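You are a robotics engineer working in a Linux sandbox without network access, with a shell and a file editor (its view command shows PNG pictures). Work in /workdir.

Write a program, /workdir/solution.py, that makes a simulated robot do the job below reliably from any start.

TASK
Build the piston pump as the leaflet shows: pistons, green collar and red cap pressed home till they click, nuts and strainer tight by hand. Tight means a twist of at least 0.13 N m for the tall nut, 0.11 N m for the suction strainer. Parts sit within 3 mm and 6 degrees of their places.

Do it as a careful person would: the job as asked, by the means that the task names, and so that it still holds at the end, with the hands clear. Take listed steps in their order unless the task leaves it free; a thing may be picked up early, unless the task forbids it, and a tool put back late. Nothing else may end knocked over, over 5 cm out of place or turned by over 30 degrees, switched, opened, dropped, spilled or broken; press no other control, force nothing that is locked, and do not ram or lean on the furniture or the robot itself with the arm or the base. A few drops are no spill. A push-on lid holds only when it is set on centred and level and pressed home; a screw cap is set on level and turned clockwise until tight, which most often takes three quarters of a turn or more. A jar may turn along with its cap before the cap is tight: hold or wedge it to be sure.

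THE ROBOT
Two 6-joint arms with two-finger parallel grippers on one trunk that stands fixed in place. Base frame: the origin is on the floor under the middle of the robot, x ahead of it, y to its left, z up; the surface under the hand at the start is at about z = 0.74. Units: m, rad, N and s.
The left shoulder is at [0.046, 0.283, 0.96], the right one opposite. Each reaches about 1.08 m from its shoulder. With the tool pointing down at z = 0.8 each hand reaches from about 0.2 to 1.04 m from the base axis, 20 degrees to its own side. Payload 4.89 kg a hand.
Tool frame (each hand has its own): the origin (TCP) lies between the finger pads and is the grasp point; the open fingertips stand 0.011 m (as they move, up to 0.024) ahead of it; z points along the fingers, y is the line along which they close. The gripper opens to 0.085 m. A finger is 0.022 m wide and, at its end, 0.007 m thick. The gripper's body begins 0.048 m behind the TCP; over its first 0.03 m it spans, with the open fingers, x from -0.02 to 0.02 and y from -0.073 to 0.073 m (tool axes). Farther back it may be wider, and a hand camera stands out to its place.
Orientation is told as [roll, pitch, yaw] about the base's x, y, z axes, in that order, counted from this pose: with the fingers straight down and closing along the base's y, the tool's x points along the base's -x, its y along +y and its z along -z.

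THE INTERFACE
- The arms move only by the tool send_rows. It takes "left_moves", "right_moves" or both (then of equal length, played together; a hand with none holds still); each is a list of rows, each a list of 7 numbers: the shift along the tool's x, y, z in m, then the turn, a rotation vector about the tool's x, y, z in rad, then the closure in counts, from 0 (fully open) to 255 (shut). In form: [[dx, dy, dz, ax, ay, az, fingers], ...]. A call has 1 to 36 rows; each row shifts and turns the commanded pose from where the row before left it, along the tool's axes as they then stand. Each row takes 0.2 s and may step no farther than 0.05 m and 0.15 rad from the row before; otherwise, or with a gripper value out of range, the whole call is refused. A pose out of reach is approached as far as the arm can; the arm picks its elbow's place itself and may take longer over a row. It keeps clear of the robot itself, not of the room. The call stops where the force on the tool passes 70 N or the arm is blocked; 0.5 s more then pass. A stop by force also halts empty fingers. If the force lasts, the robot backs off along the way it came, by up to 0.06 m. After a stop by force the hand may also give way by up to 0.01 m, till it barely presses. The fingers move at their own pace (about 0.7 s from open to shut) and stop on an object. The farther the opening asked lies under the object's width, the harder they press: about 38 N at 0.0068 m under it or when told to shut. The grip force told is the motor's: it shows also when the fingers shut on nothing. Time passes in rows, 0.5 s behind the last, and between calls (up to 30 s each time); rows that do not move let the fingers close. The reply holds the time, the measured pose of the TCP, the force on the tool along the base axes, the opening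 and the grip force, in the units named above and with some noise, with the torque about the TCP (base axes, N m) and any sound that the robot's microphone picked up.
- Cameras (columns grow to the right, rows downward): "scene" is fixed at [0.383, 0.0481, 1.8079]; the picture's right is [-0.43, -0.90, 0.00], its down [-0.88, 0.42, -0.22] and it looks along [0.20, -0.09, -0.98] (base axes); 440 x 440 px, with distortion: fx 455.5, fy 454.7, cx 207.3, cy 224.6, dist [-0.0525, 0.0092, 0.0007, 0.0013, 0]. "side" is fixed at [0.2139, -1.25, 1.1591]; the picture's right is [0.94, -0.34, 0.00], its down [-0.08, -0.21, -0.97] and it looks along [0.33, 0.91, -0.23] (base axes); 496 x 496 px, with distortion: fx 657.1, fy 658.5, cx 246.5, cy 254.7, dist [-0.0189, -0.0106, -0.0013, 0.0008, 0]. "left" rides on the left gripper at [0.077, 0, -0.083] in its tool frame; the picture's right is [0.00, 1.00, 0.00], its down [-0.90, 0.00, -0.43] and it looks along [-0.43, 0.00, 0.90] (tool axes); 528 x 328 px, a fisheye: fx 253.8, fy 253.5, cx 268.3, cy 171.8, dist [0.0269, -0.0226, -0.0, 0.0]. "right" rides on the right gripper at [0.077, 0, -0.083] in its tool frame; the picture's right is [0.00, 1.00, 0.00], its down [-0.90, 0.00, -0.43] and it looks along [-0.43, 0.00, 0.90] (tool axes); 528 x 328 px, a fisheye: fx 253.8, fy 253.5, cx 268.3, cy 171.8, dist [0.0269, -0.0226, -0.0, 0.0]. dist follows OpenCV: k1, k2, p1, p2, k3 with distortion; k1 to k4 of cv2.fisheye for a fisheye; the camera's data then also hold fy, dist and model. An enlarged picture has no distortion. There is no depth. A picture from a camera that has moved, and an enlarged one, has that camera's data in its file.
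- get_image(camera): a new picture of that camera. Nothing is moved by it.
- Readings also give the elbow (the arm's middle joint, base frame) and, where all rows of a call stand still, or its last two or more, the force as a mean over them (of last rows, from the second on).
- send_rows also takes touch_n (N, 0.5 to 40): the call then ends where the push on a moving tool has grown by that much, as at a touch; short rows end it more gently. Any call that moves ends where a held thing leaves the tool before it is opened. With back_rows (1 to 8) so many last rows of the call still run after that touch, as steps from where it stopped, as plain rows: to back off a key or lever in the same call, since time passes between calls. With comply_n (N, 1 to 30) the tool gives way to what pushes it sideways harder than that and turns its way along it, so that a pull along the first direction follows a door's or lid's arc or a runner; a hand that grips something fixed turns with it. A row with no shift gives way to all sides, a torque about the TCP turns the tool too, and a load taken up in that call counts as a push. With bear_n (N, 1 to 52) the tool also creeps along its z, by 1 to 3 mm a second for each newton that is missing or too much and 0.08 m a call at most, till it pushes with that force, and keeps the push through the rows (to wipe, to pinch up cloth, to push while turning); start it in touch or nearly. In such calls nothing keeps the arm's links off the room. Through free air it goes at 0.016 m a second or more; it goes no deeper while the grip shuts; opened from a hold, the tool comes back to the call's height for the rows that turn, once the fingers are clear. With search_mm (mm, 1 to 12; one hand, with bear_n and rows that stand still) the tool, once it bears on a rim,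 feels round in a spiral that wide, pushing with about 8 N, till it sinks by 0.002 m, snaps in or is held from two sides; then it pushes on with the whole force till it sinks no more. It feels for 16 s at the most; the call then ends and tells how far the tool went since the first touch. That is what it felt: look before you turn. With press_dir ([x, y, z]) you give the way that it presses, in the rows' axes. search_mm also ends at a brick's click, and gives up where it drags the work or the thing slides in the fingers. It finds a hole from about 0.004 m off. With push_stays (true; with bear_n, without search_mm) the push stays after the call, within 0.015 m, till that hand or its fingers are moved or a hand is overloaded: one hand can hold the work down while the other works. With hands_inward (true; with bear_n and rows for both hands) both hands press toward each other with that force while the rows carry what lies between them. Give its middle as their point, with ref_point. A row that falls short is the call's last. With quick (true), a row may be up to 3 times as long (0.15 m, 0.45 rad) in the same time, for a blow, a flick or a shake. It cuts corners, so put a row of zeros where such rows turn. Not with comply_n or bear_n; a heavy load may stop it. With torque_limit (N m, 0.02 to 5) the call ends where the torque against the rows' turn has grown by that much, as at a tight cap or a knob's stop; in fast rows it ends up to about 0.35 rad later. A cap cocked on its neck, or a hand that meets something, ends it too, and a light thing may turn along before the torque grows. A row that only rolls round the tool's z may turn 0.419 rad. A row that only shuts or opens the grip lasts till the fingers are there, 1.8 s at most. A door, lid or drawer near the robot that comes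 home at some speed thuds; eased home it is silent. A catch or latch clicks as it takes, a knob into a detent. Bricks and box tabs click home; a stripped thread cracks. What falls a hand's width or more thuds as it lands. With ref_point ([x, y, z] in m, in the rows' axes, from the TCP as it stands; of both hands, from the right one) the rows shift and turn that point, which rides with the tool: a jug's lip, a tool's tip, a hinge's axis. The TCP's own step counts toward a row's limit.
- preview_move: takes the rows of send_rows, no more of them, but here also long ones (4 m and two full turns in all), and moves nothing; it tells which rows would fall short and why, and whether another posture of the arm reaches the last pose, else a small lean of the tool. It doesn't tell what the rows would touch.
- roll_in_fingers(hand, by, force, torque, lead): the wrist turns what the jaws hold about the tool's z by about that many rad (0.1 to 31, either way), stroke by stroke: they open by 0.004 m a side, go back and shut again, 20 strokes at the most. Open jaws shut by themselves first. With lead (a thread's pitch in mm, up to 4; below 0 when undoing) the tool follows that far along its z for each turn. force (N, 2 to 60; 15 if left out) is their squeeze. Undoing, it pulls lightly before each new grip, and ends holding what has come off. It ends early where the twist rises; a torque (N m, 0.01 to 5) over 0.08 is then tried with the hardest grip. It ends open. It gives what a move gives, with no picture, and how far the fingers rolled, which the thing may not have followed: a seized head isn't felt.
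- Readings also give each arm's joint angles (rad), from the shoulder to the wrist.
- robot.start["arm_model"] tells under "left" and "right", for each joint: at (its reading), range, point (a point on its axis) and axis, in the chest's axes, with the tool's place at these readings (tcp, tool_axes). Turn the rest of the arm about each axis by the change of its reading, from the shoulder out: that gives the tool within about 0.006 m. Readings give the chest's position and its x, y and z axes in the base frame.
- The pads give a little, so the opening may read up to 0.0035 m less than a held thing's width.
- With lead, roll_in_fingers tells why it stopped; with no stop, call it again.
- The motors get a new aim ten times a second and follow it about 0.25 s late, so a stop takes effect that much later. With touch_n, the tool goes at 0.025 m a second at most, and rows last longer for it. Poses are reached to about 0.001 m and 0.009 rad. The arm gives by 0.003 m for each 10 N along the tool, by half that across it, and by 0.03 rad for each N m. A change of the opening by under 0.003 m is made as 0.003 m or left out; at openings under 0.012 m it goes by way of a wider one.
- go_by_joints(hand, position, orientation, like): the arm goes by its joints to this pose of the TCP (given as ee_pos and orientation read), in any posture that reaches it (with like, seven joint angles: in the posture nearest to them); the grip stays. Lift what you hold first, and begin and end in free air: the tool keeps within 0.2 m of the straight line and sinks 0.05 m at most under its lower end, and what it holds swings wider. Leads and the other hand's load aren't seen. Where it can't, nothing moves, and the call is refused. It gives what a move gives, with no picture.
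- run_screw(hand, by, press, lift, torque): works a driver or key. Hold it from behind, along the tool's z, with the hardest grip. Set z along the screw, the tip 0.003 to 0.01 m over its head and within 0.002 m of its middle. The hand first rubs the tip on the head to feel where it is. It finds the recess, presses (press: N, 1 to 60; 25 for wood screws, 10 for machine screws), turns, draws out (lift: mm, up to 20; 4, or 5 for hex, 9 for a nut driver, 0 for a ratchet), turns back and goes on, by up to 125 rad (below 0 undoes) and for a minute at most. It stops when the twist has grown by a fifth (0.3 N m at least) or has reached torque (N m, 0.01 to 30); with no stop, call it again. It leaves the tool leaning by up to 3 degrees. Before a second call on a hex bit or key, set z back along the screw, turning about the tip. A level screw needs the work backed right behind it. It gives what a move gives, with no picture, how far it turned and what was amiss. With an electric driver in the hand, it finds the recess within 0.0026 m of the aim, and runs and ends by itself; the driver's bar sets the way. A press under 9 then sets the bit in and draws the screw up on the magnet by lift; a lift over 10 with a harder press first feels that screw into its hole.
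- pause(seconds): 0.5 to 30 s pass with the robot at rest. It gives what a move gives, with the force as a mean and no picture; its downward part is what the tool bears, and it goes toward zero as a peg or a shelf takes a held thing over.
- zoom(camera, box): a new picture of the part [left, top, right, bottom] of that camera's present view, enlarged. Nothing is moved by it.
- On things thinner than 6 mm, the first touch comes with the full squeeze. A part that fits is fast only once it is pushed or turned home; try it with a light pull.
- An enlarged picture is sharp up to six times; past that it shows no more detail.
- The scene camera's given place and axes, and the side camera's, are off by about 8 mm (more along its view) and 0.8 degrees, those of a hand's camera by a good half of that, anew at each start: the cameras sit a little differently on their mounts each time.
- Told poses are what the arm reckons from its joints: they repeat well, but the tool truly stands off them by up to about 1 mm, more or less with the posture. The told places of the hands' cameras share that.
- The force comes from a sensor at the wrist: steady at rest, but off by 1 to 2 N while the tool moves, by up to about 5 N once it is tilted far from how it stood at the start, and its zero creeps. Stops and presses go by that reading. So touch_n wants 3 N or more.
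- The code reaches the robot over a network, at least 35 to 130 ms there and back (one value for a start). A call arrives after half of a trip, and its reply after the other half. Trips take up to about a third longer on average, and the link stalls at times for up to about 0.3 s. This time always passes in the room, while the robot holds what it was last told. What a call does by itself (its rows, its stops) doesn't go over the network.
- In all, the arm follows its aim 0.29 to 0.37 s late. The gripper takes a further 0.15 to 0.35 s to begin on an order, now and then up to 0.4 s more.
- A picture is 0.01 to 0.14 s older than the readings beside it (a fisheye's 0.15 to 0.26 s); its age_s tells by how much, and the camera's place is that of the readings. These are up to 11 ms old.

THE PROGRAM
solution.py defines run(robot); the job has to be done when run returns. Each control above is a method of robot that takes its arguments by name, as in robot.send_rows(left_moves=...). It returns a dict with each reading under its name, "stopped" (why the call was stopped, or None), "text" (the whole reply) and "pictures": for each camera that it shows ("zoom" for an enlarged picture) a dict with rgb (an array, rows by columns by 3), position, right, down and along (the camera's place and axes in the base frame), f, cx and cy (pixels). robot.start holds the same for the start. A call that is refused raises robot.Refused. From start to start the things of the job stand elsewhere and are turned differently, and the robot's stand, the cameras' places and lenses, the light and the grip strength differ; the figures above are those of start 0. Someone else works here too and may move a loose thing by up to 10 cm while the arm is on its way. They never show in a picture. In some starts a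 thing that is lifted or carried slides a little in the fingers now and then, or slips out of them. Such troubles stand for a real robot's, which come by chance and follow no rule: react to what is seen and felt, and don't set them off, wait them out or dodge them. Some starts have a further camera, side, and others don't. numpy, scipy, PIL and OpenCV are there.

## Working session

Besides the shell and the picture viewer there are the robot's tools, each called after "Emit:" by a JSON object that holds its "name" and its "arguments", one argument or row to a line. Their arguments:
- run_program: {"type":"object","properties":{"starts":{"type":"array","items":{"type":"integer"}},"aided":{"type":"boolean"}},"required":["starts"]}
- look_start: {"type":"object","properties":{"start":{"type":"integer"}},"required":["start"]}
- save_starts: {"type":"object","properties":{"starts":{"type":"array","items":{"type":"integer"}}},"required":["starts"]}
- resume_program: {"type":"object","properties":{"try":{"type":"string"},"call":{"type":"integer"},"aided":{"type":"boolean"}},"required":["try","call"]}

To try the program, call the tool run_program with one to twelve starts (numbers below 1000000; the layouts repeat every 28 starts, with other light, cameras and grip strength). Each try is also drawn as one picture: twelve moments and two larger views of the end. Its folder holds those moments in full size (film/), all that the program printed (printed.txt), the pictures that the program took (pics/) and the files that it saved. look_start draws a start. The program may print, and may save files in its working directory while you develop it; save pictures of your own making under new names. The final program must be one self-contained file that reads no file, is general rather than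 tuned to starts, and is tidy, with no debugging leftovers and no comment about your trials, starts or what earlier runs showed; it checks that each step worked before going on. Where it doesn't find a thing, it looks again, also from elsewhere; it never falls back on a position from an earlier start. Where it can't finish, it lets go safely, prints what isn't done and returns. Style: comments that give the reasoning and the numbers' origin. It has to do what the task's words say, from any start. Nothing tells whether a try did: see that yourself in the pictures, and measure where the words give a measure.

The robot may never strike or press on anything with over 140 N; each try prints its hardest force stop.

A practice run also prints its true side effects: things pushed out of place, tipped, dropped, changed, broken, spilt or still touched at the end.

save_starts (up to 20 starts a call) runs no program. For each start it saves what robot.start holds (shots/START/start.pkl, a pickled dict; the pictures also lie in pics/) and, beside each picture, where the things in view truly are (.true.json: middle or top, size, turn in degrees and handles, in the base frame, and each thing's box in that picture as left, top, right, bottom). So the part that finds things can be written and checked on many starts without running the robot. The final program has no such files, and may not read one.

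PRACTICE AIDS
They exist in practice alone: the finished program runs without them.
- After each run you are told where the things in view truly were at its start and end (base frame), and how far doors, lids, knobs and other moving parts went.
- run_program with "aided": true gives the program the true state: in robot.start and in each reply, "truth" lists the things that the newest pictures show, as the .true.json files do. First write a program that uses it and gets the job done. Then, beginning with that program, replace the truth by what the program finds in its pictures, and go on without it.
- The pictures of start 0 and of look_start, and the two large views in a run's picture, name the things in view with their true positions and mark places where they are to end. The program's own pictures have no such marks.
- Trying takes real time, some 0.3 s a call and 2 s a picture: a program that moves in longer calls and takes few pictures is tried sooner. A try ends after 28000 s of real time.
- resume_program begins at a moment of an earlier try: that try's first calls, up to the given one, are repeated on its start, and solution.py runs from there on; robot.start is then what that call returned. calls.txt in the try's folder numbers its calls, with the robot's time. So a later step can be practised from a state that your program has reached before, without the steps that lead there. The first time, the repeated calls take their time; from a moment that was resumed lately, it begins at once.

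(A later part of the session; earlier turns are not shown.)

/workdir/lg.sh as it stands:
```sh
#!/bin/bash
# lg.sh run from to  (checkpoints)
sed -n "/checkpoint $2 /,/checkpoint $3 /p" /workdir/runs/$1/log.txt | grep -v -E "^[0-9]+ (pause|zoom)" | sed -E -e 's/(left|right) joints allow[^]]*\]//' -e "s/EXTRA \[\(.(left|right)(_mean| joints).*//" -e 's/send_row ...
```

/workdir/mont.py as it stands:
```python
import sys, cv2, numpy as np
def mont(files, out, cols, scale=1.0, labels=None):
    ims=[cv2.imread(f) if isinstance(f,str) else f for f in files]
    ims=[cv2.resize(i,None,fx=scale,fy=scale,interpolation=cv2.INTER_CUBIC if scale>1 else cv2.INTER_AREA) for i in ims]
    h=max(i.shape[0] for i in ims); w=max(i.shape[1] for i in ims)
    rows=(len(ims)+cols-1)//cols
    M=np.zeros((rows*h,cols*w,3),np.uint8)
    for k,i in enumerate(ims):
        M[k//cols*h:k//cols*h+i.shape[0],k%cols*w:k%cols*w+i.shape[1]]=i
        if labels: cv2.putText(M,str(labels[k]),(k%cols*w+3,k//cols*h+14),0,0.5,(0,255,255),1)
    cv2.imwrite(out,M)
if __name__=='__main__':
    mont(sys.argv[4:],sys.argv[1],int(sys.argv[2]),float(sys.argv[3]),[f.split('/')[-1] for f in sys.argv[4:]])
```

```bash
cd /workdir && W=200 ./lg.sh 020_start3 14 19 | grep -v "c=0 \|scan 0.[89]. q 0.[45]" | awk 'length>0' | cut -c1-190 | head -190
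```

```text
==== checkpoint 14 resumed
 fit@400 tall nut scan 0.94 q 0.88 in housing [-14.1 -223.9 16. 62.3 0. -0.] in hand [0.1 -1.5 -92.4 61.9 -0. -0.4]
401 right=1 c=174 | t695 at[-13.5 -222.7 108.4 0.5 0.4 0.2] err[0.3 0.4 0.3] F[-0.3 0.5 0.9] Tq[-0.09 -0.04 -0.01] w26.9 f0.2 
402 right=2 c=174 | t696 at[-13.8 -223.6 58.5 2.4 0.2 0.1] err[0.3 0.3 0.1] F[-0.1 0.8 0.3] Tq[-0.14 0. 0.] w26.9 f0.1 
 fit@404 tall nut scan 0.95 q 0.95 in housing [-13.9 -224. 16. 62.4 0. -0.] in hand [0.4 -0.5 -42.6 60. -0. -0.2]
405 right=5 touch_n=5.0 c=174 | t699 at[-13.9 -223.9 44.3 2.4 0.2 0.1] err[0.2 0. -0.1] F[-0.4 0.6 1.1] Tq[-0.1 -0.04 0.] w26.9 f0.0 
406 right=1 c=255 | t700 at[-13.9 -223.9 44.3 2.4 0.2 0.1] err[0.2 0. -0.1] F[-0.3 0.6 0.6] Tq[-0.08 -0.04 0.] w17.2 f34.2 
407 right=36 c=255 | t709 at[27.9 47.5 134.8 172.1 0.2 0.1] err[0.6 -0.2 -0.5] F[-0.2 0.2 0.2] Tq[-0.03 -0.05 0.02] w17.2 f33.8 
 fit@409 tall nut scan 0.76 q 0.79 in housing [27.9 47.7 107. -128. 0. 0.2] in hand [0.2 -0.3 -27.9 60. 0. -0.1]
 held [-0.09 -0.03 -28.32 59.96 -0.04 -0.18]
410 right=1 c=255 | t711 at[28. 47.7 129.9 172. 0.2 0.1] err[0.7 0. -0.4] F[0. 0.6 0.8] Tq[-0.12 -0.01 -0.01] w17.2 f33.9 
411 right=11 touch_n=7 c=255 | t713 at[27.8 47.5 124.1 172. 0.2 0.1] err[0.5 -0.2 9.8] F[0.7 0.6 0.1] Tq[-0.1 -0.04 -0.02] w17.2 f33.4 || stopped in row 6: TOUCH EXTRA [('stopped in row 6 (r
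412 right=36 torque_limit=0.12 c=255 | t721 at[27.7 47.5 123.1 -115.6 0.2 0.1] err[-0. -0.4 1.4] F[0.3 0.9 -0.5] Tq[-0.1 -0.06 0.01] w17.2 f33.7 
413 right=17 c=213 | t726 at[27.2 47.5 124.5 -176.1 -0.2 0.1] err[-0.3 -0.1 2.] F[0.4 0.2 0.5] Tq[-0.03 0.03 0.01] w17.2 f19.0 
414 right=13 torque_limit=0.08 c=213 | t729 at[27.5 47. 123.3 -116.1 -0.3 0.] err[0. -0.6 0.9] F[1.7 -2.1 0.1] Tq[-0.15 -0.03 0.02] w17.2 f19.4 
 turned 10.262771735711542 torque 0.02
415 right=17 c=213 | t735 at[27.6 47.5 123.2 -175.6 -0.1 -0.1] err[0.1 -0.1 2.] F[-0.5 0.5 0.2] Tq[-0.13 -0.09 0.01] w16.8 f19.9 
416 right=13 torque_limit=0.08 c=213 | t739 at[27.6 47.4 121.8 -115.8 -0.2 0.1] err[0.1 -0.2 0.6] F[0.1 0.3 -2.3] Tq[0. -0.04 0.03] w16.8 f19.1 
 turned 15.50280301670264 torque 0.03
417 right=17 c=213 | t746 at[27.7 47.7 122.9 -175.8 -0.2 0.1] err[0.2 0.1 3.] F[-1.5 0.5 3.9] Tq[-0.21 -0.1 -0.01] w16.8 f19.4 
418 right=13 torque_limit=0.08 c=213 | t751 at[27.7 47.3 121.5 -115.7 -0.2 0.1] err[0.2 -0.3 1.5] F[0.2 0.8 0.8] Tq[-0.11 0.01 0.01] w17.2 f19.7 
 turned 20.73637233884732 torque 0.01
419 right=17 c=213 | t756 at[27.9 47.6 120.9 -175.8 -0.1 0.1] err[0.4 -0. 2.2] F[0. 0.6 1.6] Tq[-0.08 0.07 0.] w17.2 f19.7 
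420 right=13 torque_limit=0.08 c=213 | t762 at[27.9 47.5 119.6 -115.7 -0.2 -0.1] err[0.4 -0.1 0.9] F[0.6 0.4 -1.9] Tq[-0.01 0.08 0.01] w17.2 f19.9 
 turned 25.970403697142217 torque 0.01
421 right=17 c=213 | t769 at[27.8 47.5 120.6 -175.8 -0.3 0.2] err[0.3 -0.1 3.1] F[0.2 0.9 1.4] Tq[-0.13 -0.06 0.01] w17.2 f19.5 
422 right=13 torque_limit=0.08 c=213 | t772 at[27.6 47.5 119.4 -115.7 0.1 0.] err[0.1 -0.1 2.] F[0.4 1.4 1.3] Tq[-0.32 0.01 0.03] w17.2 f19.6 
 turned 31.204716439542242 torque 0.03
423 right=17 c=213 | t778 at[27.2 47.5 118.1 -175.9 -0.1 0.1] err[-0.3 -0.1 1.9] F[-1.1 0. 1.6] Tq[-0.06 -0.02 -0.02] w17.2 f19.5 
424 right=13 torque_limit=0.08 c=213 | t782 at[27.4 47.3 116.9 -115.6 -0.2 0.] err[-0.1 -0.3 0.7] F[-0.5 0.5 -1.8] Tq[0.06 -0.06 0.01] w17.2 f19.4 
 turned 36.43446601442487 torque 0.01
425 right=17 c=213 | t789 at[27.8 47.5 118.4 -176.1 -0.1 0.2] err[0.3 -0.1 3.5] F[0.1 0. 3.1] Tq[0.02 0. 0.01] w17.2 f19.8 
426 right=36 torque_limit=0.08 c=213 | t801 at[27.8 47.5 116.7 -115.4 -0.2 -0.1] err[0.3 -0.1 1.8] F[-1.8 -0.6 4.4] Tq[-0.14 0.02 0.05] w17.2 f19.8 
 turned 41.65965132160446 torque 0.05
427 right=17 c=213 | t806 at[27.9 47.5 115.7 -175.7 -0.3 0.1] err[0.4 -0.1 2.] F[0.2 0.1 0.8] Tq[-0.06 0.02 0.04] w17.2 f19.3 
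428 right=36 torque_limit=0.08 c=213 | t812 at[27.9 47.4 115.2 65.2 0. 0.2] err[0.4 -0.2 1.5] F[-0.7 0.7 1.3] Tq[-0.14 -0.06 -0.01] w17.2 f19.9 || stopped in row 15: the torque grew by the a
 turned 43.73868265499863 torque -0.01
429 right=1 c=255 | t813 at[27.9 47.4 115.2 65.4 0. 0.2] err[0. 0. 0.] F[-0.1 1.1 1.1] Tq[-0.1 -0.09 0.01] w17.2 f33.9 
430 right=1 c=255 | t814 at[27.9 47.4 115.2 63.4 0. 0.2] err[0. 0. 0.] F[0.5 1. 0.7] Tq[-0.12 0.03 0.04] w17.2 f33.6 
 torque 0.04
431 right=1 c=255 | t815 at[27.9 47.4 115.2 61.1 0. 0.2] err[0. 0. 0.] F[-0.6 0.1 1.1] Tq[0.01 -0.02 0.06] w17.2 f33.5 
 torque 0.06
432 right=1 c=255 | t816 at[27.9 47.4 115.2 58.6 0. 0.2] err[0. 0. 0.] F[-0.2 0.1 1.3] Tq[-0.02 -0.01 0.05] w17.2 f34.4 
 torque 0.05
433 right=1 c=255 | t817 at[27.9 47.4 115.2 56.6 -0.1 0.2] err[0. 0. 0.] F[-0.6 0.4 2.5] Tq[-0.09 0.01 0.05] w17.2 f33.9 
 torque 0.05
434 right=1 c=255 | t818 at[27.9 47.4 115.2 54.1 -0.1 0.2] err[0. 0. 0.] F[-0.8 0.2 1.9] Tq[-0.1 -0.01 0.05] w17.2 f33.3 
 torque 0.05
435 right=1 c=255 | t819 at[27.9 47.4 115.2 51.9 -0.1 0.2] err[0. 0. 0.] F[1.1 1.2 1.2] Tq[-0.17 0.01 0.05] w17.2 f33.7 
 torque 0.05
436 right=1 c=255 | t820 at[27.9 47.4 115.2 49.6 -0.1 0.2] err[0. 0. 0.] F[-0.3 1.1 1.3] Tq[-0.16 -0.06 0.05] w17.2 f33.5 
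 torque 0.05
437 right=1 c=255 | t821 at[27.9 47.4 115.2 47.3 -0.1 0.3] err[0. 0. 0.] F[0.6 0.9 1.3] Tq[0.01 -0.05 0.05] w17.2 f33.4 
 torque 0.05
438 right=1 c=255 | t822 at[27.9 47.4 115.2 45.2 -0.1 0.2] err[0. 0. 0.] F[-0.5 0.6 1.4] Tq[-0.05 -0.13 0.05] w17.2 f33.0 
 torque 0.05
439 right=1 c=255 | t823 at[27.8 47.4 115.3 42.8 -0.1 0.3] err[-0.1 0. 0.1] F[-2.1 0.3 2.8] Tq[-0.13 -0.12 0.04] w17.2 f33.2 
 torque 0.04
440 right=1 c=255 | t824 at[27.8 47.4 115.3 40.4 -0.1 0.3] err[-0.1 0. 0.1] F[-0.2 0.8 2.3] Tq[-0.23 0.11 0.02] w17.2 f33.8 
 torque 0.02
441 right=1 c=255 | t825 at[27.8 47.4 115.3 38.3 -0.1 0.3] err[-0.1 0. 0.1] F[-0.6 -0.1 1.2] Tq[-0.06 -0.04 0.02] w17.2 f33.6 
 torque 0.02
442 right=1 c=255 | t826 at[27.8 47.4 115.3 35.7 -0.1 0.3] err[-0.1 0. 0.1] F[-0.7 0.7 1.2] Tq[-0.12 -0.13 0.02] w17.2 f34.0 
 torque 0.02
443 right=1 c=255 | t827 at[27.8 47.4 115.3 33.7 -0.1 0.3] err[-0.1 0. 0.1] F[-0.1 0.9 1.5] Tq[-0.11 -0.13 0.02] w17.2 f34.2 
 torque 0.02
444 right=1 c=255 | t828 at[27.8 47.4 115.3 31. -0.1 0.3] err[-0.1 0. 0.1] F[-0.5 0.5 1.2] Tq[-0.09 -0.05 0.02] w17.2 f33.5 
 torque 0.02
445 right=1 c=255 | t829 at[27.8 47.4 115.3 29.1 0. 0.2] err[-0.1 0. 0.1] F[0.3 0.5 1.] Tq[-0.05 0. 0.05] w17.2 f34.2 
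 torque 0.05
446 right=1 c=255 | t830 at[27.8 47.4 115.3 26.7 0. 0.3] err[-0.1 0. 0.1] F[0.6 1.1 0.9] Tq[-0.13 -0.07 0.05] w17.2 f33.7 
 torque 0.05
447 right=1 c=255 | t831 at[27.8 47.4 115.3 24.4 0. 0.2] err[-0.1 0. 0.1] F[0.7 0.8 1.3] Tq[-0.12 0.04 0.09] w17.2 f33.6 
 torque 0.09
448 right=1 c=255 | t832 at[27.8 47.4 115.2 22.4 0. 0.2] err[-0.1 0. 0.] F[0.2 1.2 0.9] Tq[-0.12 -0.1 0.07] w17.2 f34.1 
 torque 0.07
449 right=1 c=255 | t833 at[27.8 47.4 115.2 19.8 0. 0.2] err[-0.1 0. 0.] F[-0.1 0.5 0.5] Tq[-0.13 0.02 0.09] w17.2 f33.7 
 torque 0.09
450 right=1 c=255 | t834 at[27.8 47.4 115.2 17.7 0. 0.2] err[-0.1 0. 0.] F[-0.5 0.1 1.7] Tq[-0.01 -0.1 0.08] w17.2 f34.1 
 torque 0.08
451 right=1 c=255 | t835 at[27.8 47.4 115.2 15.2 0. 0.2] err[-0.1 0. 0.] F[0.9 0.8 0.7] Tq[-0.11 -0.09 0.08] w17.2 f34.2 
 torque 0.08
452 right=1 c=255 | t836 at[27.8 47.4 115.2 13.1 0. 0.2] err[-0.1 0. 0.] F[0.4 0.8 0.6] Tq[-0.13 -0.07 0.1] w17.2 f33.9 
 torque 0.1
453 right=1 c=255 | t837 at[27.8 47.4 115.2 10.8 0. 0.2] err[-0.1 0. 0.] F[0.4 0.3 1.4] Tq[-0.03 -0.02 0.1] w17.2 f33.9 
 torque 0.1
454 right=1 c=255 | t838 at[27.8 47.4 115.2 8.4 0. 0.2] err[-0.1 0. 0.] F[0.5 1.3 1.1] Tq[-0.17 -0.08 0.08] w17.2 f33.8 
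 torque 0.08
455 right=1 c=183 | t839 at[27.8 47.4 115.2 8.4 0. 0.2] err[-0.1 0. 0.] F[-0.6 1. 1.] Tq[-0.16 -0.09 0.] w23.9 f0.0 
456 right=1 c=183 | t840 at[27.4 47.4 128.6 8.4 -0.1 0.2] err[-0.5 0. 0.4] F[-0.3 0.6 0.4] Tq[-0.11 -0.04 -0.01] w24.4 f0.0 
457 right=4 c=183 | t842 at[-25.8 0.2 167.7 -0.3 0.2 0.2] err[0. -0. -0.1] F[0.6 0.9 1.2] Tq[-0.16 0.09 -0.01] w24.4 f0.0 
 housing moved [-0.07 0.44 0.15]
 fit@462 tall nut scan 0.85 q 0.82 in housing [27. 47.2 86. 11.8 -0. -0.1] in hand [52.8 47.4 -81.5 12.1 -0.3 -0.3]
==== checkpoint 15 call 462 real 409s
 fit@465 tall nut scan 0.91 q 0.89 in housing [49. -210.4 16. 4.5 0. -0.] in hand [-0. 0.3 -92.8 4.4 -0. 0.1]
466 right=1 c=174 | t853 at[49.1 -210.5 108.9 0.1 0. -0.1] err[0.1 -0.2 0.6] F[0. -0.2 0.6] Tq[0.02 0.01 0.02] w27.3 f0.1 
467 right=2 c=174 | t854 at[48.9 -210.4 59.4 4.3 0.1 -0.1] err[-0.2 0. 1.] F[-0.3 0.2 0.8] Tq[-0.06 -0.04 0.] w27.3 f0.0 
468 right=1 c=174 | t855 at[49.1 -210.4 59. 4.5 0.3 -0.1] err[0. 0. 0.6] F[-0.9 0.7 0.6] Tq[-0.12 -0.13 -0.02] w27.3 f0.0 
 fit@470 tall nut scan 0.93 q 0.91 in housing [49.1 -210.8 16. 4.6 0. -0.] in hand [0.2 -0.2 -43. 0.1 -0.3 0.1]
471 right=5 touch_n=5.0 c=174 | t858 at[48.9 -210.7 44.4 4.5 0.3 -0.1] err[-0.2 -0.3 -0.] F[-0.3 0.6 1.5] Tq[-0.12 -0.03 0.] w27.3 f0.0 
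472 right=1 c=255 | t860 at[48.9 -210.7 44.3 4.5 0.3 -0.1] err[-0.2 -0.3 -0.1] F[-0.1 0.7 1.4] Tq[-0.12 0.01 0.02] w16.8 f33.6 
473 right=34 c=255 | t868 at[27.9 -47.8 135.1 162.8 0.2 -0.1] err[0.2 -0.2 -0.2] F[-0.3 1. 1.1] Tq[-0.18 -0.05 0.01] w16.8 f33.8 
 fit@475 tall nut scan 0.72 q 0.78 in housing [27.6 -47.3 107. 162.9 -0. -0.] in hand [0.6 -0.4 -28.3 0. -0.3 0.1]
 held [0.34 0.06 -28.3 0.02 -0.29 0.11]
476 right=1 c=255 | t870 at[27.9 -47.7 129.9 162.8 0.2 -0.1] err[0.2 -0.1 -0.4] F[0. 0. 0.8] Tq[-0.02 0.01 -0.01] w16.8 f33.7 
477 right=11 touch_n=7 c=255 | t872 at[27.7 -48.3 124.3 162.8 0.2 -0.1] err[0. -0.7 10.] F[-0.8 0.7 2.1] Tq[-0.17 -0.02 0.] w16.8 f34.1 || stopped in row 6: TOUCH EXTRA [('stopped in row 6 (
478 right=36 torque_limit=0.12 c=255 | t880 at[27.8 -47.6 122.8 -125.1 -0.1 -0.1] err[-0.4 -0. 0.9] F[-0.7 -3.3 1.6] Tq[-0.02 -0.06 0.03] w17.2 f33.6 
479 right=17 c=213 | t885 at[27.9 -47.9 122.9 175.1 -0.1 0.4] err[0.4 -0.3 0.8] F[-1.1 -2.4 0.5] Tq[-0.07 -0.09 0.02] w16.8 f19.5 
480 right=13 torque_limit=0.08 c=213 | t889 at[27.7 -47.6 121.8 -124.9 -0.3 0.1] err[0.2 -0. -0.4] F[-1.6 -3. 1.1] Tq[-0.15 0.02 0.04] w16.8 f20.1 
 turned 10.263163105612815 torque 0.04
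481 right=17 c=213 | t894 at[28. -47.9 122.3 175.3 0. 0.4] err[0.5 -0.3 1.4] F[1.8 -2.3 1.1] Tq[-0.2 -0.18 0.] w16.8 f19.3 
482 right=13 torque_limit=0.08 c=213 | t897 at[27.6 -48.3 122.2 90.1 0.2 0.] err[0.1 -0.7 1.3] F[0.5 -0.4 2.2] Tq[-0.1 0.19 -0.04] w16.8 f18.6 || stopped in row 5: the torque grew by the amo
 turned 11.74962477719826 torque -0.04
483 right=1 c=255 | t898 at[27.6 -48.3 122.2 90.9 0.2 0.1] err[0. 0. 0.] F[1.1 0.9 0.9] Tq[-0.1 0.09 0.02] w16.8 f33.4 
484 right=1 c=255 | t899 at[27.6 -48.3 122.2 88.7 0.2 0.1] err[0. 0. 0.] F[0.6 1. 0.9] Tq[-0.18 0.06 0.06] w16.8 f34.2 
 torque 0.06
485 right=1 c=255 | t900 at[27.6 -48.3 122.2 86.4 0.2 0.1] err[0. 0. 0.] F[0.3 1.3 0.9] Tq[-0.16 -0.06 0.04] w16.8 f33.2 
 torque 0.04
486 right=1 c=255 | t901 at[27.5 -48.3 122.2 83.8 0.2 0.1] err[-0.1 0. 0.] F[0.4 1.3 1.4] Tq[-0.19 0.07 0.04] w16.8 f33.3 
 torque 0.04
487 right=1 c=255 | t902 at[27.5 -48.3 122.2 81.8 0.2 0.1] err[-0.1 0. 0.] F[-0.3 1.2 0.6] Tq[-0.17 -0.01 0.06] w16.8 f33.4 
 torque 0.06
488 right=1 c=255 | t903 at[27.5 -48.3 122.2 79.4 0.2 0.1] err[-0.1 0. 0.] F[-0.2 0.4 0.8] Tq[-0.13 -0.05 0.05] w16.8 f33.6 
 torque 0.05
489 right=1 c=255 | t904 at[27.5 -48.3 122.1 77.2 0.2 0.1] err[-0.1 0. -0.1] F[-0.2 0.9 1.6] Tq[-0.2 0.06 0.04] w16.8 f33.8 
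 torque 0.04
490 right=1 c=255 | t905 at[27.5 -48.3 122.1 74.8 0.2 0.1] err[-0.1 0. -0.1] F[-0.1 0.7 0.8] Tq[-0.13 0.03 0.02] w16.8 f34.0 
 torque 0.02
491 right=1 c=255 | t906 at[27.5 -48.3 122.1 72.7 0.2 0.1] err[-0.1 0. -0.1] F[-0.9 0.7 2.7] Tq[-0.17 0.09 0.19] w17.2 f34.1 
 torque 0.19
492 right=1 c=255 | t907 at[27.5 -48.2 122.1 70.6 0.2 0.1] err[-0.1 0.1 -0.1] F[-1.3 0.7 1.6] Tq[-0.19 -0.09 0.27] w17.2 f33.1 
 torque 0.27
493 right=1 c=183 | t909 at[27.5 -48.2 122.2 70. 0.2 0.1] err[-0.1 0.1 0.] F[-0.5 0.9 0.9] Tq[-0.14 -0.08 -0.01] w24.4 f0.1 
494 right=1 c=183 | t910 at[27.1 -48.3 135.1 70. 0.2 -0.] err[-0.5 0. -0.1] F[-0.5 0.7 0.2] Tq[-0.1 -0.07 -0.02] w24.4 f0.0 
495 right=14 c=183 | t913 at[-25.3 0.6 168.2 -0.4 0. -0.] err[0.6 0.3 0.4] F[0.3 0.2 1.1] Tq[-0.05 0.03 0.] w24.4 f0.0 
 housing moved [0. 0.12 0.]
 fit@500 tall nut scan 0.73 q 0.73 in housing [27.5 -47.6 93. 12.2 0.1 -0.] in hand [53. -47.8 -75.1 12.5 0.1 -0.]
==== checkpoint 16 call 500 real 569s
 fit@503 tall nut scan 0.93 q 0.84 in housing [28.4 -253.2 16. 27.3 0. -0.] in hand [6.5 0.7 -99.9 6.8 -0.1 -0.]
504 right=1 c=174 | t924 at[22.8 -256.1 115.9 20.4 0.1 -0.] err[0.1 -0.3 -0.1] F[-0.3 0.2 0.6] Tq[-0.05 -0.03 -0.01] w26.9 f0.0 
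505 right=10 c=174 | t927 at[29.1 -253.5 58.6 -32.7 0.1 -0.2] err[0.7 -0.2 0.2] F[-0.3 0.1 1.] Tq[-0.04 -0.05 0.01] w26.5 f0.1 
 fit@507 tall nut scan 0.83 q 0.85 in housing [28. -253.6 16. 27.3 0. -0.] in hand [-0.8 -0.5 -42.7 60. -0.2 -0.]
508 right=5 touch_n=5.0 c=174 | t930 at[28.9 -253.6 44.3 -32.8 -0.1 -0.1] err[0.5 -0.3 -0.1] F[-0.4 0.8 1.3] Tq[-0.12 -0.08 -0.01] w26.5 f0.0 
509 right=1 c=255 | t932 at[29. -253.6 44.5 -32.8 -0.3 -0.] err[0.6 -0.3 0.1] F[-0.3 0.9 1.7] Tq[-0.14 -0.07 0.] w17.2 f34.1 
510 right=36 c=255 | t940 at[-50.4 -23.5 146.9 159.2 0. -0.2] err[4.2 -12.2 11.4] F[0. 0.4 0.8] Tq[-0.09 0. -0.02] w17.2 f33.5 
511 right=6 c=255 | t942 at[-54.3 -11.7 135.5 169. 0. -0.2] err[0.2 -0.4 -0.] F[-1.1 0.4 1.3] Tq[-0.08 -0.15 0.01] w16.8 f33.5 
 fit@513 tall nut scan 0.79 q 0.83 in housing [-54.4 -11.4 106.7 -130.9 -0.4 -0.9] in hand [0.2 -0.2 -28.8 60.1 -0.5 -0.8]
 held [-0.82 -0. -28.51 60.07 0.14 0.25]
514 right=1 c=255 | t944 at[-54.4 -11.8 130.6 169.5 0. -0.1] err[0.1 -0.5 0.1] F[-0.1 0.5 1.1] Tq[-0.1 -0.01 0.01] w16.8 f33.7 
515 right=11 touch_n=7 c=255 | t946 at[-54.4 -11.7 124.6 169.5 -0.1 -0.1] err[0.1 -0.4 10.1] F[0.1 0.8 1.2] Tq[-0.09 0.01 0.01] w16.8 f34.0 || stopped in row 6: TOUCH EXTRA [('stopped in row
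516 right=36 torque_limit=0.12 c=255 | t954 at[-53.6 -12.3 123.2 -118.5 -0.6 -0.5] err[0.2 -0.2 1.] F[-3.6 0. 0.5] Tq[-0.03 -0.04 0.01] w17.2 f33.7 
517 right=17 c=213 | t960 at[-52.8 -11.7 123.2 -178.6 -0.3 0.] err[1. -0.2 0.6] F[0.3 1. 0.9] Tq[-0.16 -0.02 0.] w17.2 f19.6 
518 right=13 torque_limit=0.08 c=213 | t963 at[-53.8 -10.9 122.2 -89.2 -0.1 -0.4] err[0. 0.6 -0.4] F[-1.6 0.6 1.] Tq[-0.02 -0.1 -0.05] w17.2 f19.8 || stopped in row 13: the torque grew by th
 turned 9.751928270206925 torque -0.05
519 right=1 c=255 | t965 at[-53.8 -10.9 122.2 -88.8 -0.1 -0.4] err[0. 0. 0.] F[-1.1 0. 1.4] Tq[-0.05 -0.06 0.01] w16.8 f33.3 
520 right=1 c=255 | t966 at[-53.8 -10.9 122.2 -90.9 -0.1 -0.4] err[0. 0. 0.] F[-0.9 -1.1 0.9] Tq[0.04 -0.04 0.05] w16.8 f33.7 
 torque 0.05
521 right=1 c=255 | t967 at[-53.7 -10.9 122.2 -93.4 -0.1 -0.4] err[0.1 0. 0.] F[-0.2 -0.6 1.] Tq[0.01 0.03 0.03] w16.8 f34.2 
 torque 0.03
522 right=1 c=255 | t968 at[-53.7 -11. 122.2 -95.4 -0.1 -0.4] err[0.1 -0.1 0.] F[-0.5 1.1 0.9] Tq[-0.16 -0.09 0.02] w16.8 f34.0 
 torque 0.02
523 right=1 c=255 | t969 at[-53.7 -11. 122.2 -97.9 -0.1 -0.4] err[0.1 -0.1 0.] F[-0.8 0.1 0.8] Tq[-0.06 -0.13 0.03] w16.8 f33.9 
 torque 0.03
524 right=1 c=255 | t970 at[-53.7 -11. 122.2 -100.1 -0.1 -0.4] err[0.1 -0.1 0.] F[-0.2 0.7 0.5] Tq[-0.07 -0.08 0.05] w16.8 f33.2 
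 torque 0.05
525 right=1 c=255 | t971 at[-53.6 -11. 122.2 -102.5 -0.1 -0.4] err[0.2 -0.1 0.] F[-0.2 0.9 0.3] Tq[-0.08 -0.1 0.05] w16.8 f33.7 
 torque 0.05
526 right=1 c=255 | t972 at[-53.6 -11. 122.2 -104.9 -0.1 -0.4] err[0.2 -0.1 0.] F[-0.4 -0.4 0.5] Tq[-0.03 -0.01 0.04] w16.8 f34.2 
 torque 0.04
527 right=1 c=255 | t973 at[-53.6 -11. 122.2 -106.9 -0.1 -0.3] err[0.2 -0.1 0.] F[0.2 -0.2 0.5] Tq[-0.01 -0.01 0.03] w16.8 f34.3 
 torque 0.03
528 right=1 c=255 | t974 at[-53.6 -11. 122.2 -109.2 -0.1 -0.3] err[0.2 -0.1 0.] F[0.5 0.5 1.1] Tq[-0.04 -0.02 0.05] w16.8 f33.5 
 torque 0.05
529 right=1 c=255 | t975 at[-53.6 -11. 122.1 -111.8 -0.1 -0.3] err[0.2 -0.1 -0.1] F[0.2 0.8 1.1] Tq[-0.13 0.09 0.02] w16.8 f33.2 
 torque 0.02
530 right=1 c=255 | t976 at[-53.5 -11. 122.1 -113.8 -0.1 -0.3] err[0.3 -0.1 -0.1] F[-0.5 0.1 1.] Tq[-0.07 -0.04 0.04] w16.8 f33.7 
 torque 0.04
531 right=1 c=255 | t977 at[-53.5 -11. 122.1 -116.2 -0.1 -0.3] err[0.3 -0.1 -0.1] F[-0.1 0.5 1.] Tq[-0.15 0.03 0.04] w16.8 f33.8 
 torque 0.04
532 right=1 c=255 | t978 at[-53.5 -11.1 122.1 -118.5 -0.1 -0.3] err[0.3 -0.2 -0.1] F[-0.3 -0.5 1.1] Tq[-0.01 -0.04 0.03] w16.8 f33.6 
 torque 0.03
533 right=1 c=255 | t979 at[-53.5 -11.1 122.1 -120.8 -0.1 -0.3] err[0.3 -0.2 -0.1] F[-0.3 0. 1.2] Tq[-0.02 -0.12 0.05] w16.8 f33.4 
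 torque 0.05
534 right=1 c=255 | t980 at[-53.5 -11.1 122.1 -122.9 -0.1 -0.3] err[0.3 -0.2 -0.1] F[-0.6 0.2 0.8] Tq[-0.1 -0.09 0.02] w16.8 f33.9 
 torque 0.02
535 right=1 c=255 | t981 at[-53.4 -11.1 122.1 -125.5 -0.1 -0.3] err[0.4 -0.2 -0.1] F[-0.2 0.8 1.5] Tq[-0.14 -0.06 0.01] w16.8 f34.1 
 torque 0.01
536 right=1 c=255 | t982 at[-53.4 -11.1 122.1 -127.5 -0.1 -0.3] err[0.4 -0.2 -0.1] F[-0.8 -0.1 1.3] Tq[-0.07 -0.06 0.05] w16.8 f33.4 
 torque 0.05
537 right=1 c=255 | t983 at[-53.4 -11.1 122.1 -130.1 -0.1 -0.3] err[0.4 -0.2 -0.1] F[0.2 0.1 0.4] Tq[-0.07 -0.04 0.05] w16.8 f33.7 
```

```bash
cd /workdir && W=200 ./lg.sh 020_start3 17 19 | grep -v "c=0 \|scan 0.[89]. q 0.[45]\|^ torque" | cut -c1-170 | head -90; ls v | head -80
```

```text
==== checkpoint 17 call 552 real 802s
 fit@555 red cap scan 0.93 q 0.90 in housing [-200.8 -305.1 0. -0.5 -0. -0.] in hand [1. -0.6 -95. -0.3 -0.1 0.]
556 right=1 c=165 | t1010 at[-201.6 -304.5 95. -0.5 0.1 -0.] err[0.1 0.4 0.] F[-0.8 -0.1 0.4] Tq[-0.03 -0.12 0.01] w30.4 f0.1 
557 right=2 c=165 | t1012 at[-200.1 -305.2 45.7 -0.5 0.1 -0.] err[0.7 -0.1 0.4] F[-0.3 -0.2 0.9] Tq[0.01 -0.06 -0.01] w30.4 f0.0 
 fit@559 red cap scan 0.90 q 0.86 in housing [-200.7 -305.3 0. -0.5 -0. -0.] in hand [-0.3 -0.1 -45.6 0. -0.1 -0.]
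560 right=6 touch_n=5.0 c=165 | t1015 at[-200.7 -304.9 28.7 -0.5 0.1 -0.] err[0.1 0.2 0.4] F[-0.3 0.7 1.2] Tq[-0.13 -0.05 0.01] w30.4 f0.0 
561 right=1 c=255 | t1016 at[-200.7 -304.9 28.8 -0.5 0.1 -0.] err[0.1 0.2 0.5] F[-0.5 0.6 1.2] Tq[-0.12 -0.08 0.] w19.9 f33.8 
562 right=18 c=255 | t1021 at[-27.1 38.1 139.7 -0. 0.2 -0.] err[0.6 -0. -0.2] F[-0.5 0. 1.2] Tq[-0.01 -0.06 0.] w19.9 f33.6 
 fit@564 red cap scan 0.62 q 0.69 in housing [-26.3 37.4 110.5 -0. -0.5 -0.1] in hand [0.8 -0.5 -29.4 0. -0.7 0.]
 held [-0.04 -0. -28.8 0. -0.11 -0.]
565 right=1 c=255 | t1023 at[-26.8 37.6 134.6 -0. 0.2 -0.1] err[0.9 -0.5 -0.3] F[-0.4 0.1 1.1] Tq[-0.05 -0.06 0.01] w19.9 f33.4 
566 right=1 c=255 | t1024 at[-26.8 37.6 134.8 -0. 0.2 -0.1] err[0.9 -0.5 -0.1] F[-0.5 -0.1 1.1] Tq[-0.02 -0.08 0.01] w19.9 f33.7 
567 right=1 c=255 | t1025 at[-27.7 38. 134.7 -0. 0.2 -0.1] err[-0. -0.1 -0.2] F[-0.1 0.4 0.8] Tq[-0.1 -0.02 0.01] w19.9 f33.9 
568 right=11 touch_n=7 c=255 | t1027 at[-26.7 39.3 130.2 -0. 0. 0.2] err[1. 1.2 10.8] F[1.2 1.5 -0.4] Tq[0.02 -0.09 -0.01] w19.9 f34.1 || stopped in row 7: TOUCH EXTRA [(
569 right=8 bear_n=9 search_mm=3.5 press_dir=[-0. -0. 1.] c=255 | t1033 at[-26.7 39.4 121.2 -0.1 0.1 -0.5] err[0. 0.1 -9.] F[-0.4 1.2 2.] Tq[-0.26 0.04 -0.03] w19.9 f34.4
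570 right=1 c=174 | t1035 at[-26.6 39.5 121.3 -0.1 -0.1 -0.2] err[0.1 0.1 0.1] F[0. 0.2 1.5] Tq[-0.05 -0.01 0.] w26.9 f0.0 
571 right=1 c=174 | t1036 at[-26.9 39.4 137.5 -0.1 -0.1 -0.2] err[-0.2 0. 0.3] F[0.5 0.5 0.5] Tq[-0.09 0.07 0.] w26.9 f0.1 
572 right=1 c=174 | t1037 at[-27.1 38.4 135.5 -0.1 -0.1 -0.2] err[0.7 0.3 -0.1] F[0.1 0.7 0.7] Tq[-0.13 0.01 0.] w26.9 f0.0 
573 right=1 c=255 | t1038 at[-27.1 38.4 135.5 -0.1 -0.1 -0.2] err[0.3 0.1 -0.1] F[0.1 0.5 0.7] Tq[-0.11 0.02 -0.01] w0.0 f27.0 
574 right=15 touch_n=25 c=255 | t1041 at[-26.9 38.7 133.2 -0.1 0. -0.2] err[0.5 0.4 19.] F[0.2 1.2 4.] Tq[-0.2 0.12 0.02] w0.0 f26.8 || stopped in row 11: TOUCH EXTRA [('
575 right=1 c=255 | t1042 at[-28.2 37.9 134.5 -0.1 -0.2 0.3] err[-0.4 -0.2 -1.1] F[-0.3 0.2 0.4] Tq[-0.05 -0.05 0.] w0.0 f26.9 
576 right=3 c=255 | t1044 at[-26.4 0.1 167.8 -0.6 0.4 -0.] err[-0.5 -0.1 -0.] F[-0.2 0.2 1.4] Tq[-0.05 -0.01 -0.01] w0.0 f26.9 
 housing moved [-0.06 0.09 0.01]
 fit@581 red cap scan 0.79 q 0.58 in housing [-27.8 39.1 94.9 0. -0. -0.] in hand [-1.4 39. -72.9 0.6 -0.4 0.1]
==== checkpoint 18 call 581 real 877s
 fit@584 suction strainer scan 0.76 q 0.66 in housing [-89.9 -210.5 0. -0.5 0. -0.] in hand [0.1 0.1 -117.8 0. 0.1 0.2]
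585 right=1 c=125 | t1054 at[-90.2 -210.2 117.8 -0.5 -0.1 -0.2] err[0. -0. 0.2] F[-0.4 0.8 0.2] Tq[-0.13 -0.06 -0.01] w43.3 f0.2 
586 right=2 c=125 | t1056 at[-89.6 -210.3 67.4 -0.5 0. -0.1] err[0.4 0.2 0.5] F[0.4 0.3 1.2] Tq[-0.07 0.05 0.02] w43.3 f0.1 
 fit@588 suction strainer scan 0.77 q 0.67 in housing [-90.1 -210.5 0. -0.5 0. -0.] in hand [-0.6 -0. -67.4 0. 0.1 0.2]
589 right=8 touch_n=5.0 c=125 | t1059 at[-89.3 -210.2 44.9 -0.5 -0.1 -0.2] err[0.6 0.3 0.5] F[-0.5 -0.1 0.5] Tq[-0.01 -0.07 0.01] w43.3 f0.1 
590 right=1 c=255 | t1061 at[-89.4 -210.2 45. -0.5 -0.1 -0.2] err[0.5 0.3 0.6] F[0. 0.7 1.] Tq[-0.13 0.01 0.01] w33.2 f33.7 
591 right=36 c=255 | t1070 at[46.3 0.1 148.9 167.2 -0.3 -0.1] err[-0.2 -0. 0.9] F[0.1 0.4 0.3] Tq[-0.1 -0.02 0.] w33.2 f34.1 
 fit@593 suction strainer scan 0.73 q 0.64 in housing [46.3 0.3 104.3 167.2 -0.1 0.1] in hand [-0.2 -0.1 -44.8 0. 0.2 0.2]
 held [-0.57 0.13 -45. 0. 0.11 0.17]
594 right=1 c=255 | t1072 at[47.5 -0.1 143.5 167.1 -0.3 -0.1] err[1. -0.2 0.5] F[-0.4 0.2 0.5] Tq[-0.03 -0.07 -0.01] w33.2 f33.4 
595 right=1 c=255 | t1073 at[46.6 0.1 143.7 167.2 -0.3 -0.1] err[0.1 -0. 0.7] F[0.3 0.3 0.9] Tq[-0.05 0.04 0.01] w33.2 f34.1 
596 right=9 touch_n=7 c=255 | t1075 at[46.9 0.5 137.8 167.1 -0.2 -0.2] err[0.4 0.4 6.8] F[0.4 0.6 0.9] Tq[-0.05 -0.06 -0.01] w33.2 f33.5 || stopped in row 7: TOUCH EXTRA 
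597 right=36 torque_limit=0.12 c=255 | t1083 at[47.1 -0.3 137.9 -120.7 0.2 0.] err[0.6 -0.4 2.5] F[3.3 0.9 3.1] Tq[-0.17 -0.14 0.01] w33.2 f33.8 
598 right=17 c=164 | t1089 at[46. 1.8 139.3 179.4 0.2 -0.3] err[-1. 1.8 2.] F[-1.7 6.7 3.1] Tq[-0.18 0.05 0.] w34.0 f18.5 
599 right=36 torque_limit=0.08 c=164 | t1090 at[46. 2.2 139.3 173.3 0.3 -0.1] err[-1. 2.2 2.] F[-0.1 1.1 1.7] Tq[-0.1 0. -0.02] w34.0 f18.6 || stopped in row 3: the torqu
 turned 5.134192527143499 torque -0.02
600 right=1 c=255 | t1091 at[46.1 2.2 139.3 173.4 0.3 -0.1] err[0.1 0. 0.] F[0.4 1. 1.] Tq[-0.07 -0.12 0.01] w34.0 f32.8 
601 right=1 c=255 | t1092 at[45.9 2.5 139.5 171.4 0.4 -0.1] err[-0.1 0.3 0.2] F[0.2 0.8 1.8] Tq[-0.13 -0.01 0.04] w34.0 f32.5 
602 right=1 c=255 | t1093 at[45.9 2.6 139.5 168.8 0.5 0.1] err[-0.1 0.4 0.2] F[-0.2 0.7 1.] Tq[-0.12 -0.1 0.04] w34.0 f33.4 
603 right=1 c=255 | t1094 at[45.8 2.6 139.4 166.9 0.6 0.] err[-0.2 0.4 0.1] F[1.1 3.8 0.4] Tq[-0.33 0.07 0.06] w34.0 f33.1 
604 right=1 c=255 | t1095 at[45.9 2.7 139.5 164.4 0.4 0.1] err[-0.1 0.5 0.2] F[1.8 4.5 0.7] Tq[-0.33 0.11 0.04] w34.0 f32.6 
605 right=1 c=255 | t1096 at[45.9 2.8 139.4 162.3 0.5 0.1] err[-0.1 0.6 0.1] F[1.7 5.1 1.3] Tq[-0.44 -0.08 0.06] w34.0 f32.7 
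606 right=1 c=255 | t1097 at[45.9 3. 139.4 159.7 0.7 0.2] err[-0.1 0.8 0.1] F[1.5 4.3 0.9] Tq[-0.34 -0.01 0.07] w34.0 f32.4 
607 right=1 c=255 | t1098 at[46. 3. 139.4 157.4 0.5 0.2] err[0. 0.8 0.1] F[1.9 4.3 0.5] Tq[-0.36 0.18 0.04] w34.0 f32.9 
608 right=1 c=255 | t1099 at[46.4 3.2 139.3 155.2 0.6 0.3] err[0.4 1. 0.] F[2.3 4.6 0.1] Tq[-0.37 -0.04 0.05] w34.0 f33.0 
609 right=1 c=255 | t1100 at[46.4 3.2 139.3 153.3 0.7 0.3] err[0.4 1. 0.] F[2. 4.4 0.7] Tq[-0.32 0.11 0.05] w34.0 f32.9 
610 right=1 c=255 | t1101 at[46.5 3.3 139.3 150.8 0.8 0.3] err[0.5 1.1 0.] F[1.5 4.4 0.5] Tq[-0.36 0.03 0.03] w34.0 f33.1 
611 right=1 c=255 | t1102 at[46.6 3.4 139.3 148.3 0.4 0.3] err[0.6 1.2 0.] F[1.2 3.9 1.2] Tq[-0.25 0.12 0.02] w34.0 f32.9 
612 right=1 c=255 | t1103 at[46.7 3.5 139.3 146.1 0.5 0.3] err[0.7 1.3 0.] F[0.5 4.3 0.5] Tq[-0.38 0. 0.02] w34.0 f33.3 
613 right=1 c=255 | t1104 at[46.8 3.6 139.3 143.7 0.5 0.3] err[0.8 1.4 0.] F[1. 4.3 0.9] Tq[-0.34 0.07 0.04] w34.0 f32.8 
614 right=1 c=255 | t1105 at[46.8 3.6 139.3 141.4 0.4 0.3] err[0.8 1.4 0.] F[2.9 7.1 0.8] Tq[-0.32 0.22 0.05] w34.0 f32.8 
615 right=1 c=255 | t1106 at[46.9 3.6 139.3 139.1 0.2 0.2] err[0.9 1.4 0.] F[2.2 7.1 0.8] Tq[-0.34 0.1 0.03] w34.0 f32.6 
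616 right=1 c=255 | t1107 at[46.9 3.6 139.3 137.1 0.3 0.2] err[0.9 1.4 0.] F[2.3 6.7 -0.2] Tq[-0.31 0.16 0.05] w34.0 f33.3 
617 right=1 c=255 | t1108 at[46.8 3.5 139.2 134.5 0.1 0.1] err[0.8 1.3 -0.1] F[2.7 7. 0.9] Tq[-0.34 0.21 0.03] w34.0 f33.1 
618 right=1 c=255 | t1109 at[46.8 3.5 139.2 132.3 0.2 0.] err[0.8 1.3 -0.1] F[3.8 7.1 0.4] Tq[-0.36 0.49 0.02] w34.0 f33.2 
619 right=1 c=255 | t1110 at[46.9 3.6 139.2 130.1 0.1 0.] err[0.9 1.4 -0.1] F[2.6 7. 0.4] Tq[-0.19 0.32 0.04] w34.0 f33.1 
620 right=1 c=255 | t1111 at[47. 3.6 139.2 127.7 0.1 -0.1] err[1. 1.4 -0.1] F[2.7 5.9 0.8] Tq[0.05 0.29 0.02] w34.0 f33.3 
621 right=1 c=255 | t1112 at[47.1 3.7 139.2 125.4 0. -0.1] err[1.1 1.5 -0.1] F[5.1 6. 0.7] Tq[-0.08 0.27 0.01] w34.0 f33.0 
622 right=1 c=255 | t1113 at[47.1 3.7 139.2 123.2 0.2 -0.2] err[1.1 1.5 -0.1] F[5.3 6.2 1.2] Tq[-0.13 0.07 0.04] w34.0 f33.6 
623 right=1 c=255 | t1114 at[47.2 3.8 139.2 120.9 0.2 -0.3] err[1.2 1.6 -0.1] F[5.5 5.9 0.4] Tq[-0.04 0.03 0.05] w34.0 f32.6 
624 right=1 c=255 | t1115 at[47.2 3.9 139.1 118.5 0.3 -0.4] err[1.2 1.7 -0.2] F[6.2 6.8 0.9] Tq[-0.18 0.07 0.05] w34.0 f32.9 
625 right=1 c=255 | t1116 at[47.2 3.9 139.1 116.6 0.3 -0.4] err[1.2 1.7 -0.2] F[5.8 6.2 0.4] Tq[-0.1 0.03 0.04] w34.0 f32.5 
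626 right=1 c=134 | t1118 at[47.3 4. 139.1 116.5 0.3 -0.3] err[1.3 1.8 -0.2] F[0.1 0. 0.4] Tq[-0.04 0.01 0.] w40.3 f0.1 
627 right=1 c=134 | t1119 at[45.8 1.7 160.7 116.2 0.2 -0.3] err[-0.2 -0.5 -0.1] F[0. 0.5 0.] Tq[-0.08 0. -0.02] w40.3 f0.0 
628 right=22 c=134 | t1124 at[-26.1 0.5 167.5 -0.6 0. 0.2] err[-0.3 0.2 -0.3] F[0.9 0.4 0.7] Tq[-0.06 0.12 -0.01] w40.3 f0.1 
 housing moved [-0.16 -0.13 -0.03]
 fit@633 suction strainer scan 0.58 q 0.33 in housing [47.5 1. 92. -0. 0. -0.1] in hand [73.4 1.2 -75.9 0.6 0. -0.2]
==== checkpoint 19 call 633 real 1076s
a.png
b.png
```

```bash
cd /workdir && ls runs/020_start3/film runs/020_start3/fits | tail -22; ls runs; ls runs/00[1-4]*/pics | head -40
```

```text
0564.fit
0564.jpg
0564.pkl
0579.jpg
0579.pkl
0581.fit
0581.jpg
0581.pkl
0584.fit
0584.jpg
0584.pkl
0588.fit
0588.jpg
0588.pkl
0593.fit
0593.jpg
0593.pkl
0631.jpg
0631.pkl
0633.fit
0633.jpg
0633.pkl
003_start1
004_start2
005_start2
006_start2
007_start2
008_start2
009_start2
010_start11
010_start12
010_start25
010_start27
011_start0
011_start2
012_start0
013_start0
014_start0
015_start0
016_start0
016_start3
016_start5
016_start7
017_start3
018_start3
019_start3
020_start3
runs/003_start1/pics:
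000_left.json
000_left.png
000_right.json
000_right.png
000_scene.json
000_scene.png
000_side.json
000_side.png

runs/004_start2/pics:
000_left.json
000_left.png
000_right.json
000_right.png
000_scene.json
000_scene.png
000_side.json
000_side.png
001_zoom.json
001_zoom.png
002_zoom.json
002_zoom.png
003_zoom.json
003_zoom.png
004_zoom.json
004_zoom.png
005_zoom.json
005_zoom.png
006_zoom.json
006_zoom.png
007_zoom.json
007_zoom.png
008_zoom.json
008_zoom.png
009_left.json
009_left.png
```

```bash
cd /workdir && python3 mont.py v/a.png 6 0.45 $(ls runs/004_start2/pics/0*zoom.png | head -18) && python3 mont.py v/b.png 2 1 runs/020_start3/fits/0631.jpg runs/020_start3/fits/0633.jpg
```

```text
(no output)
```

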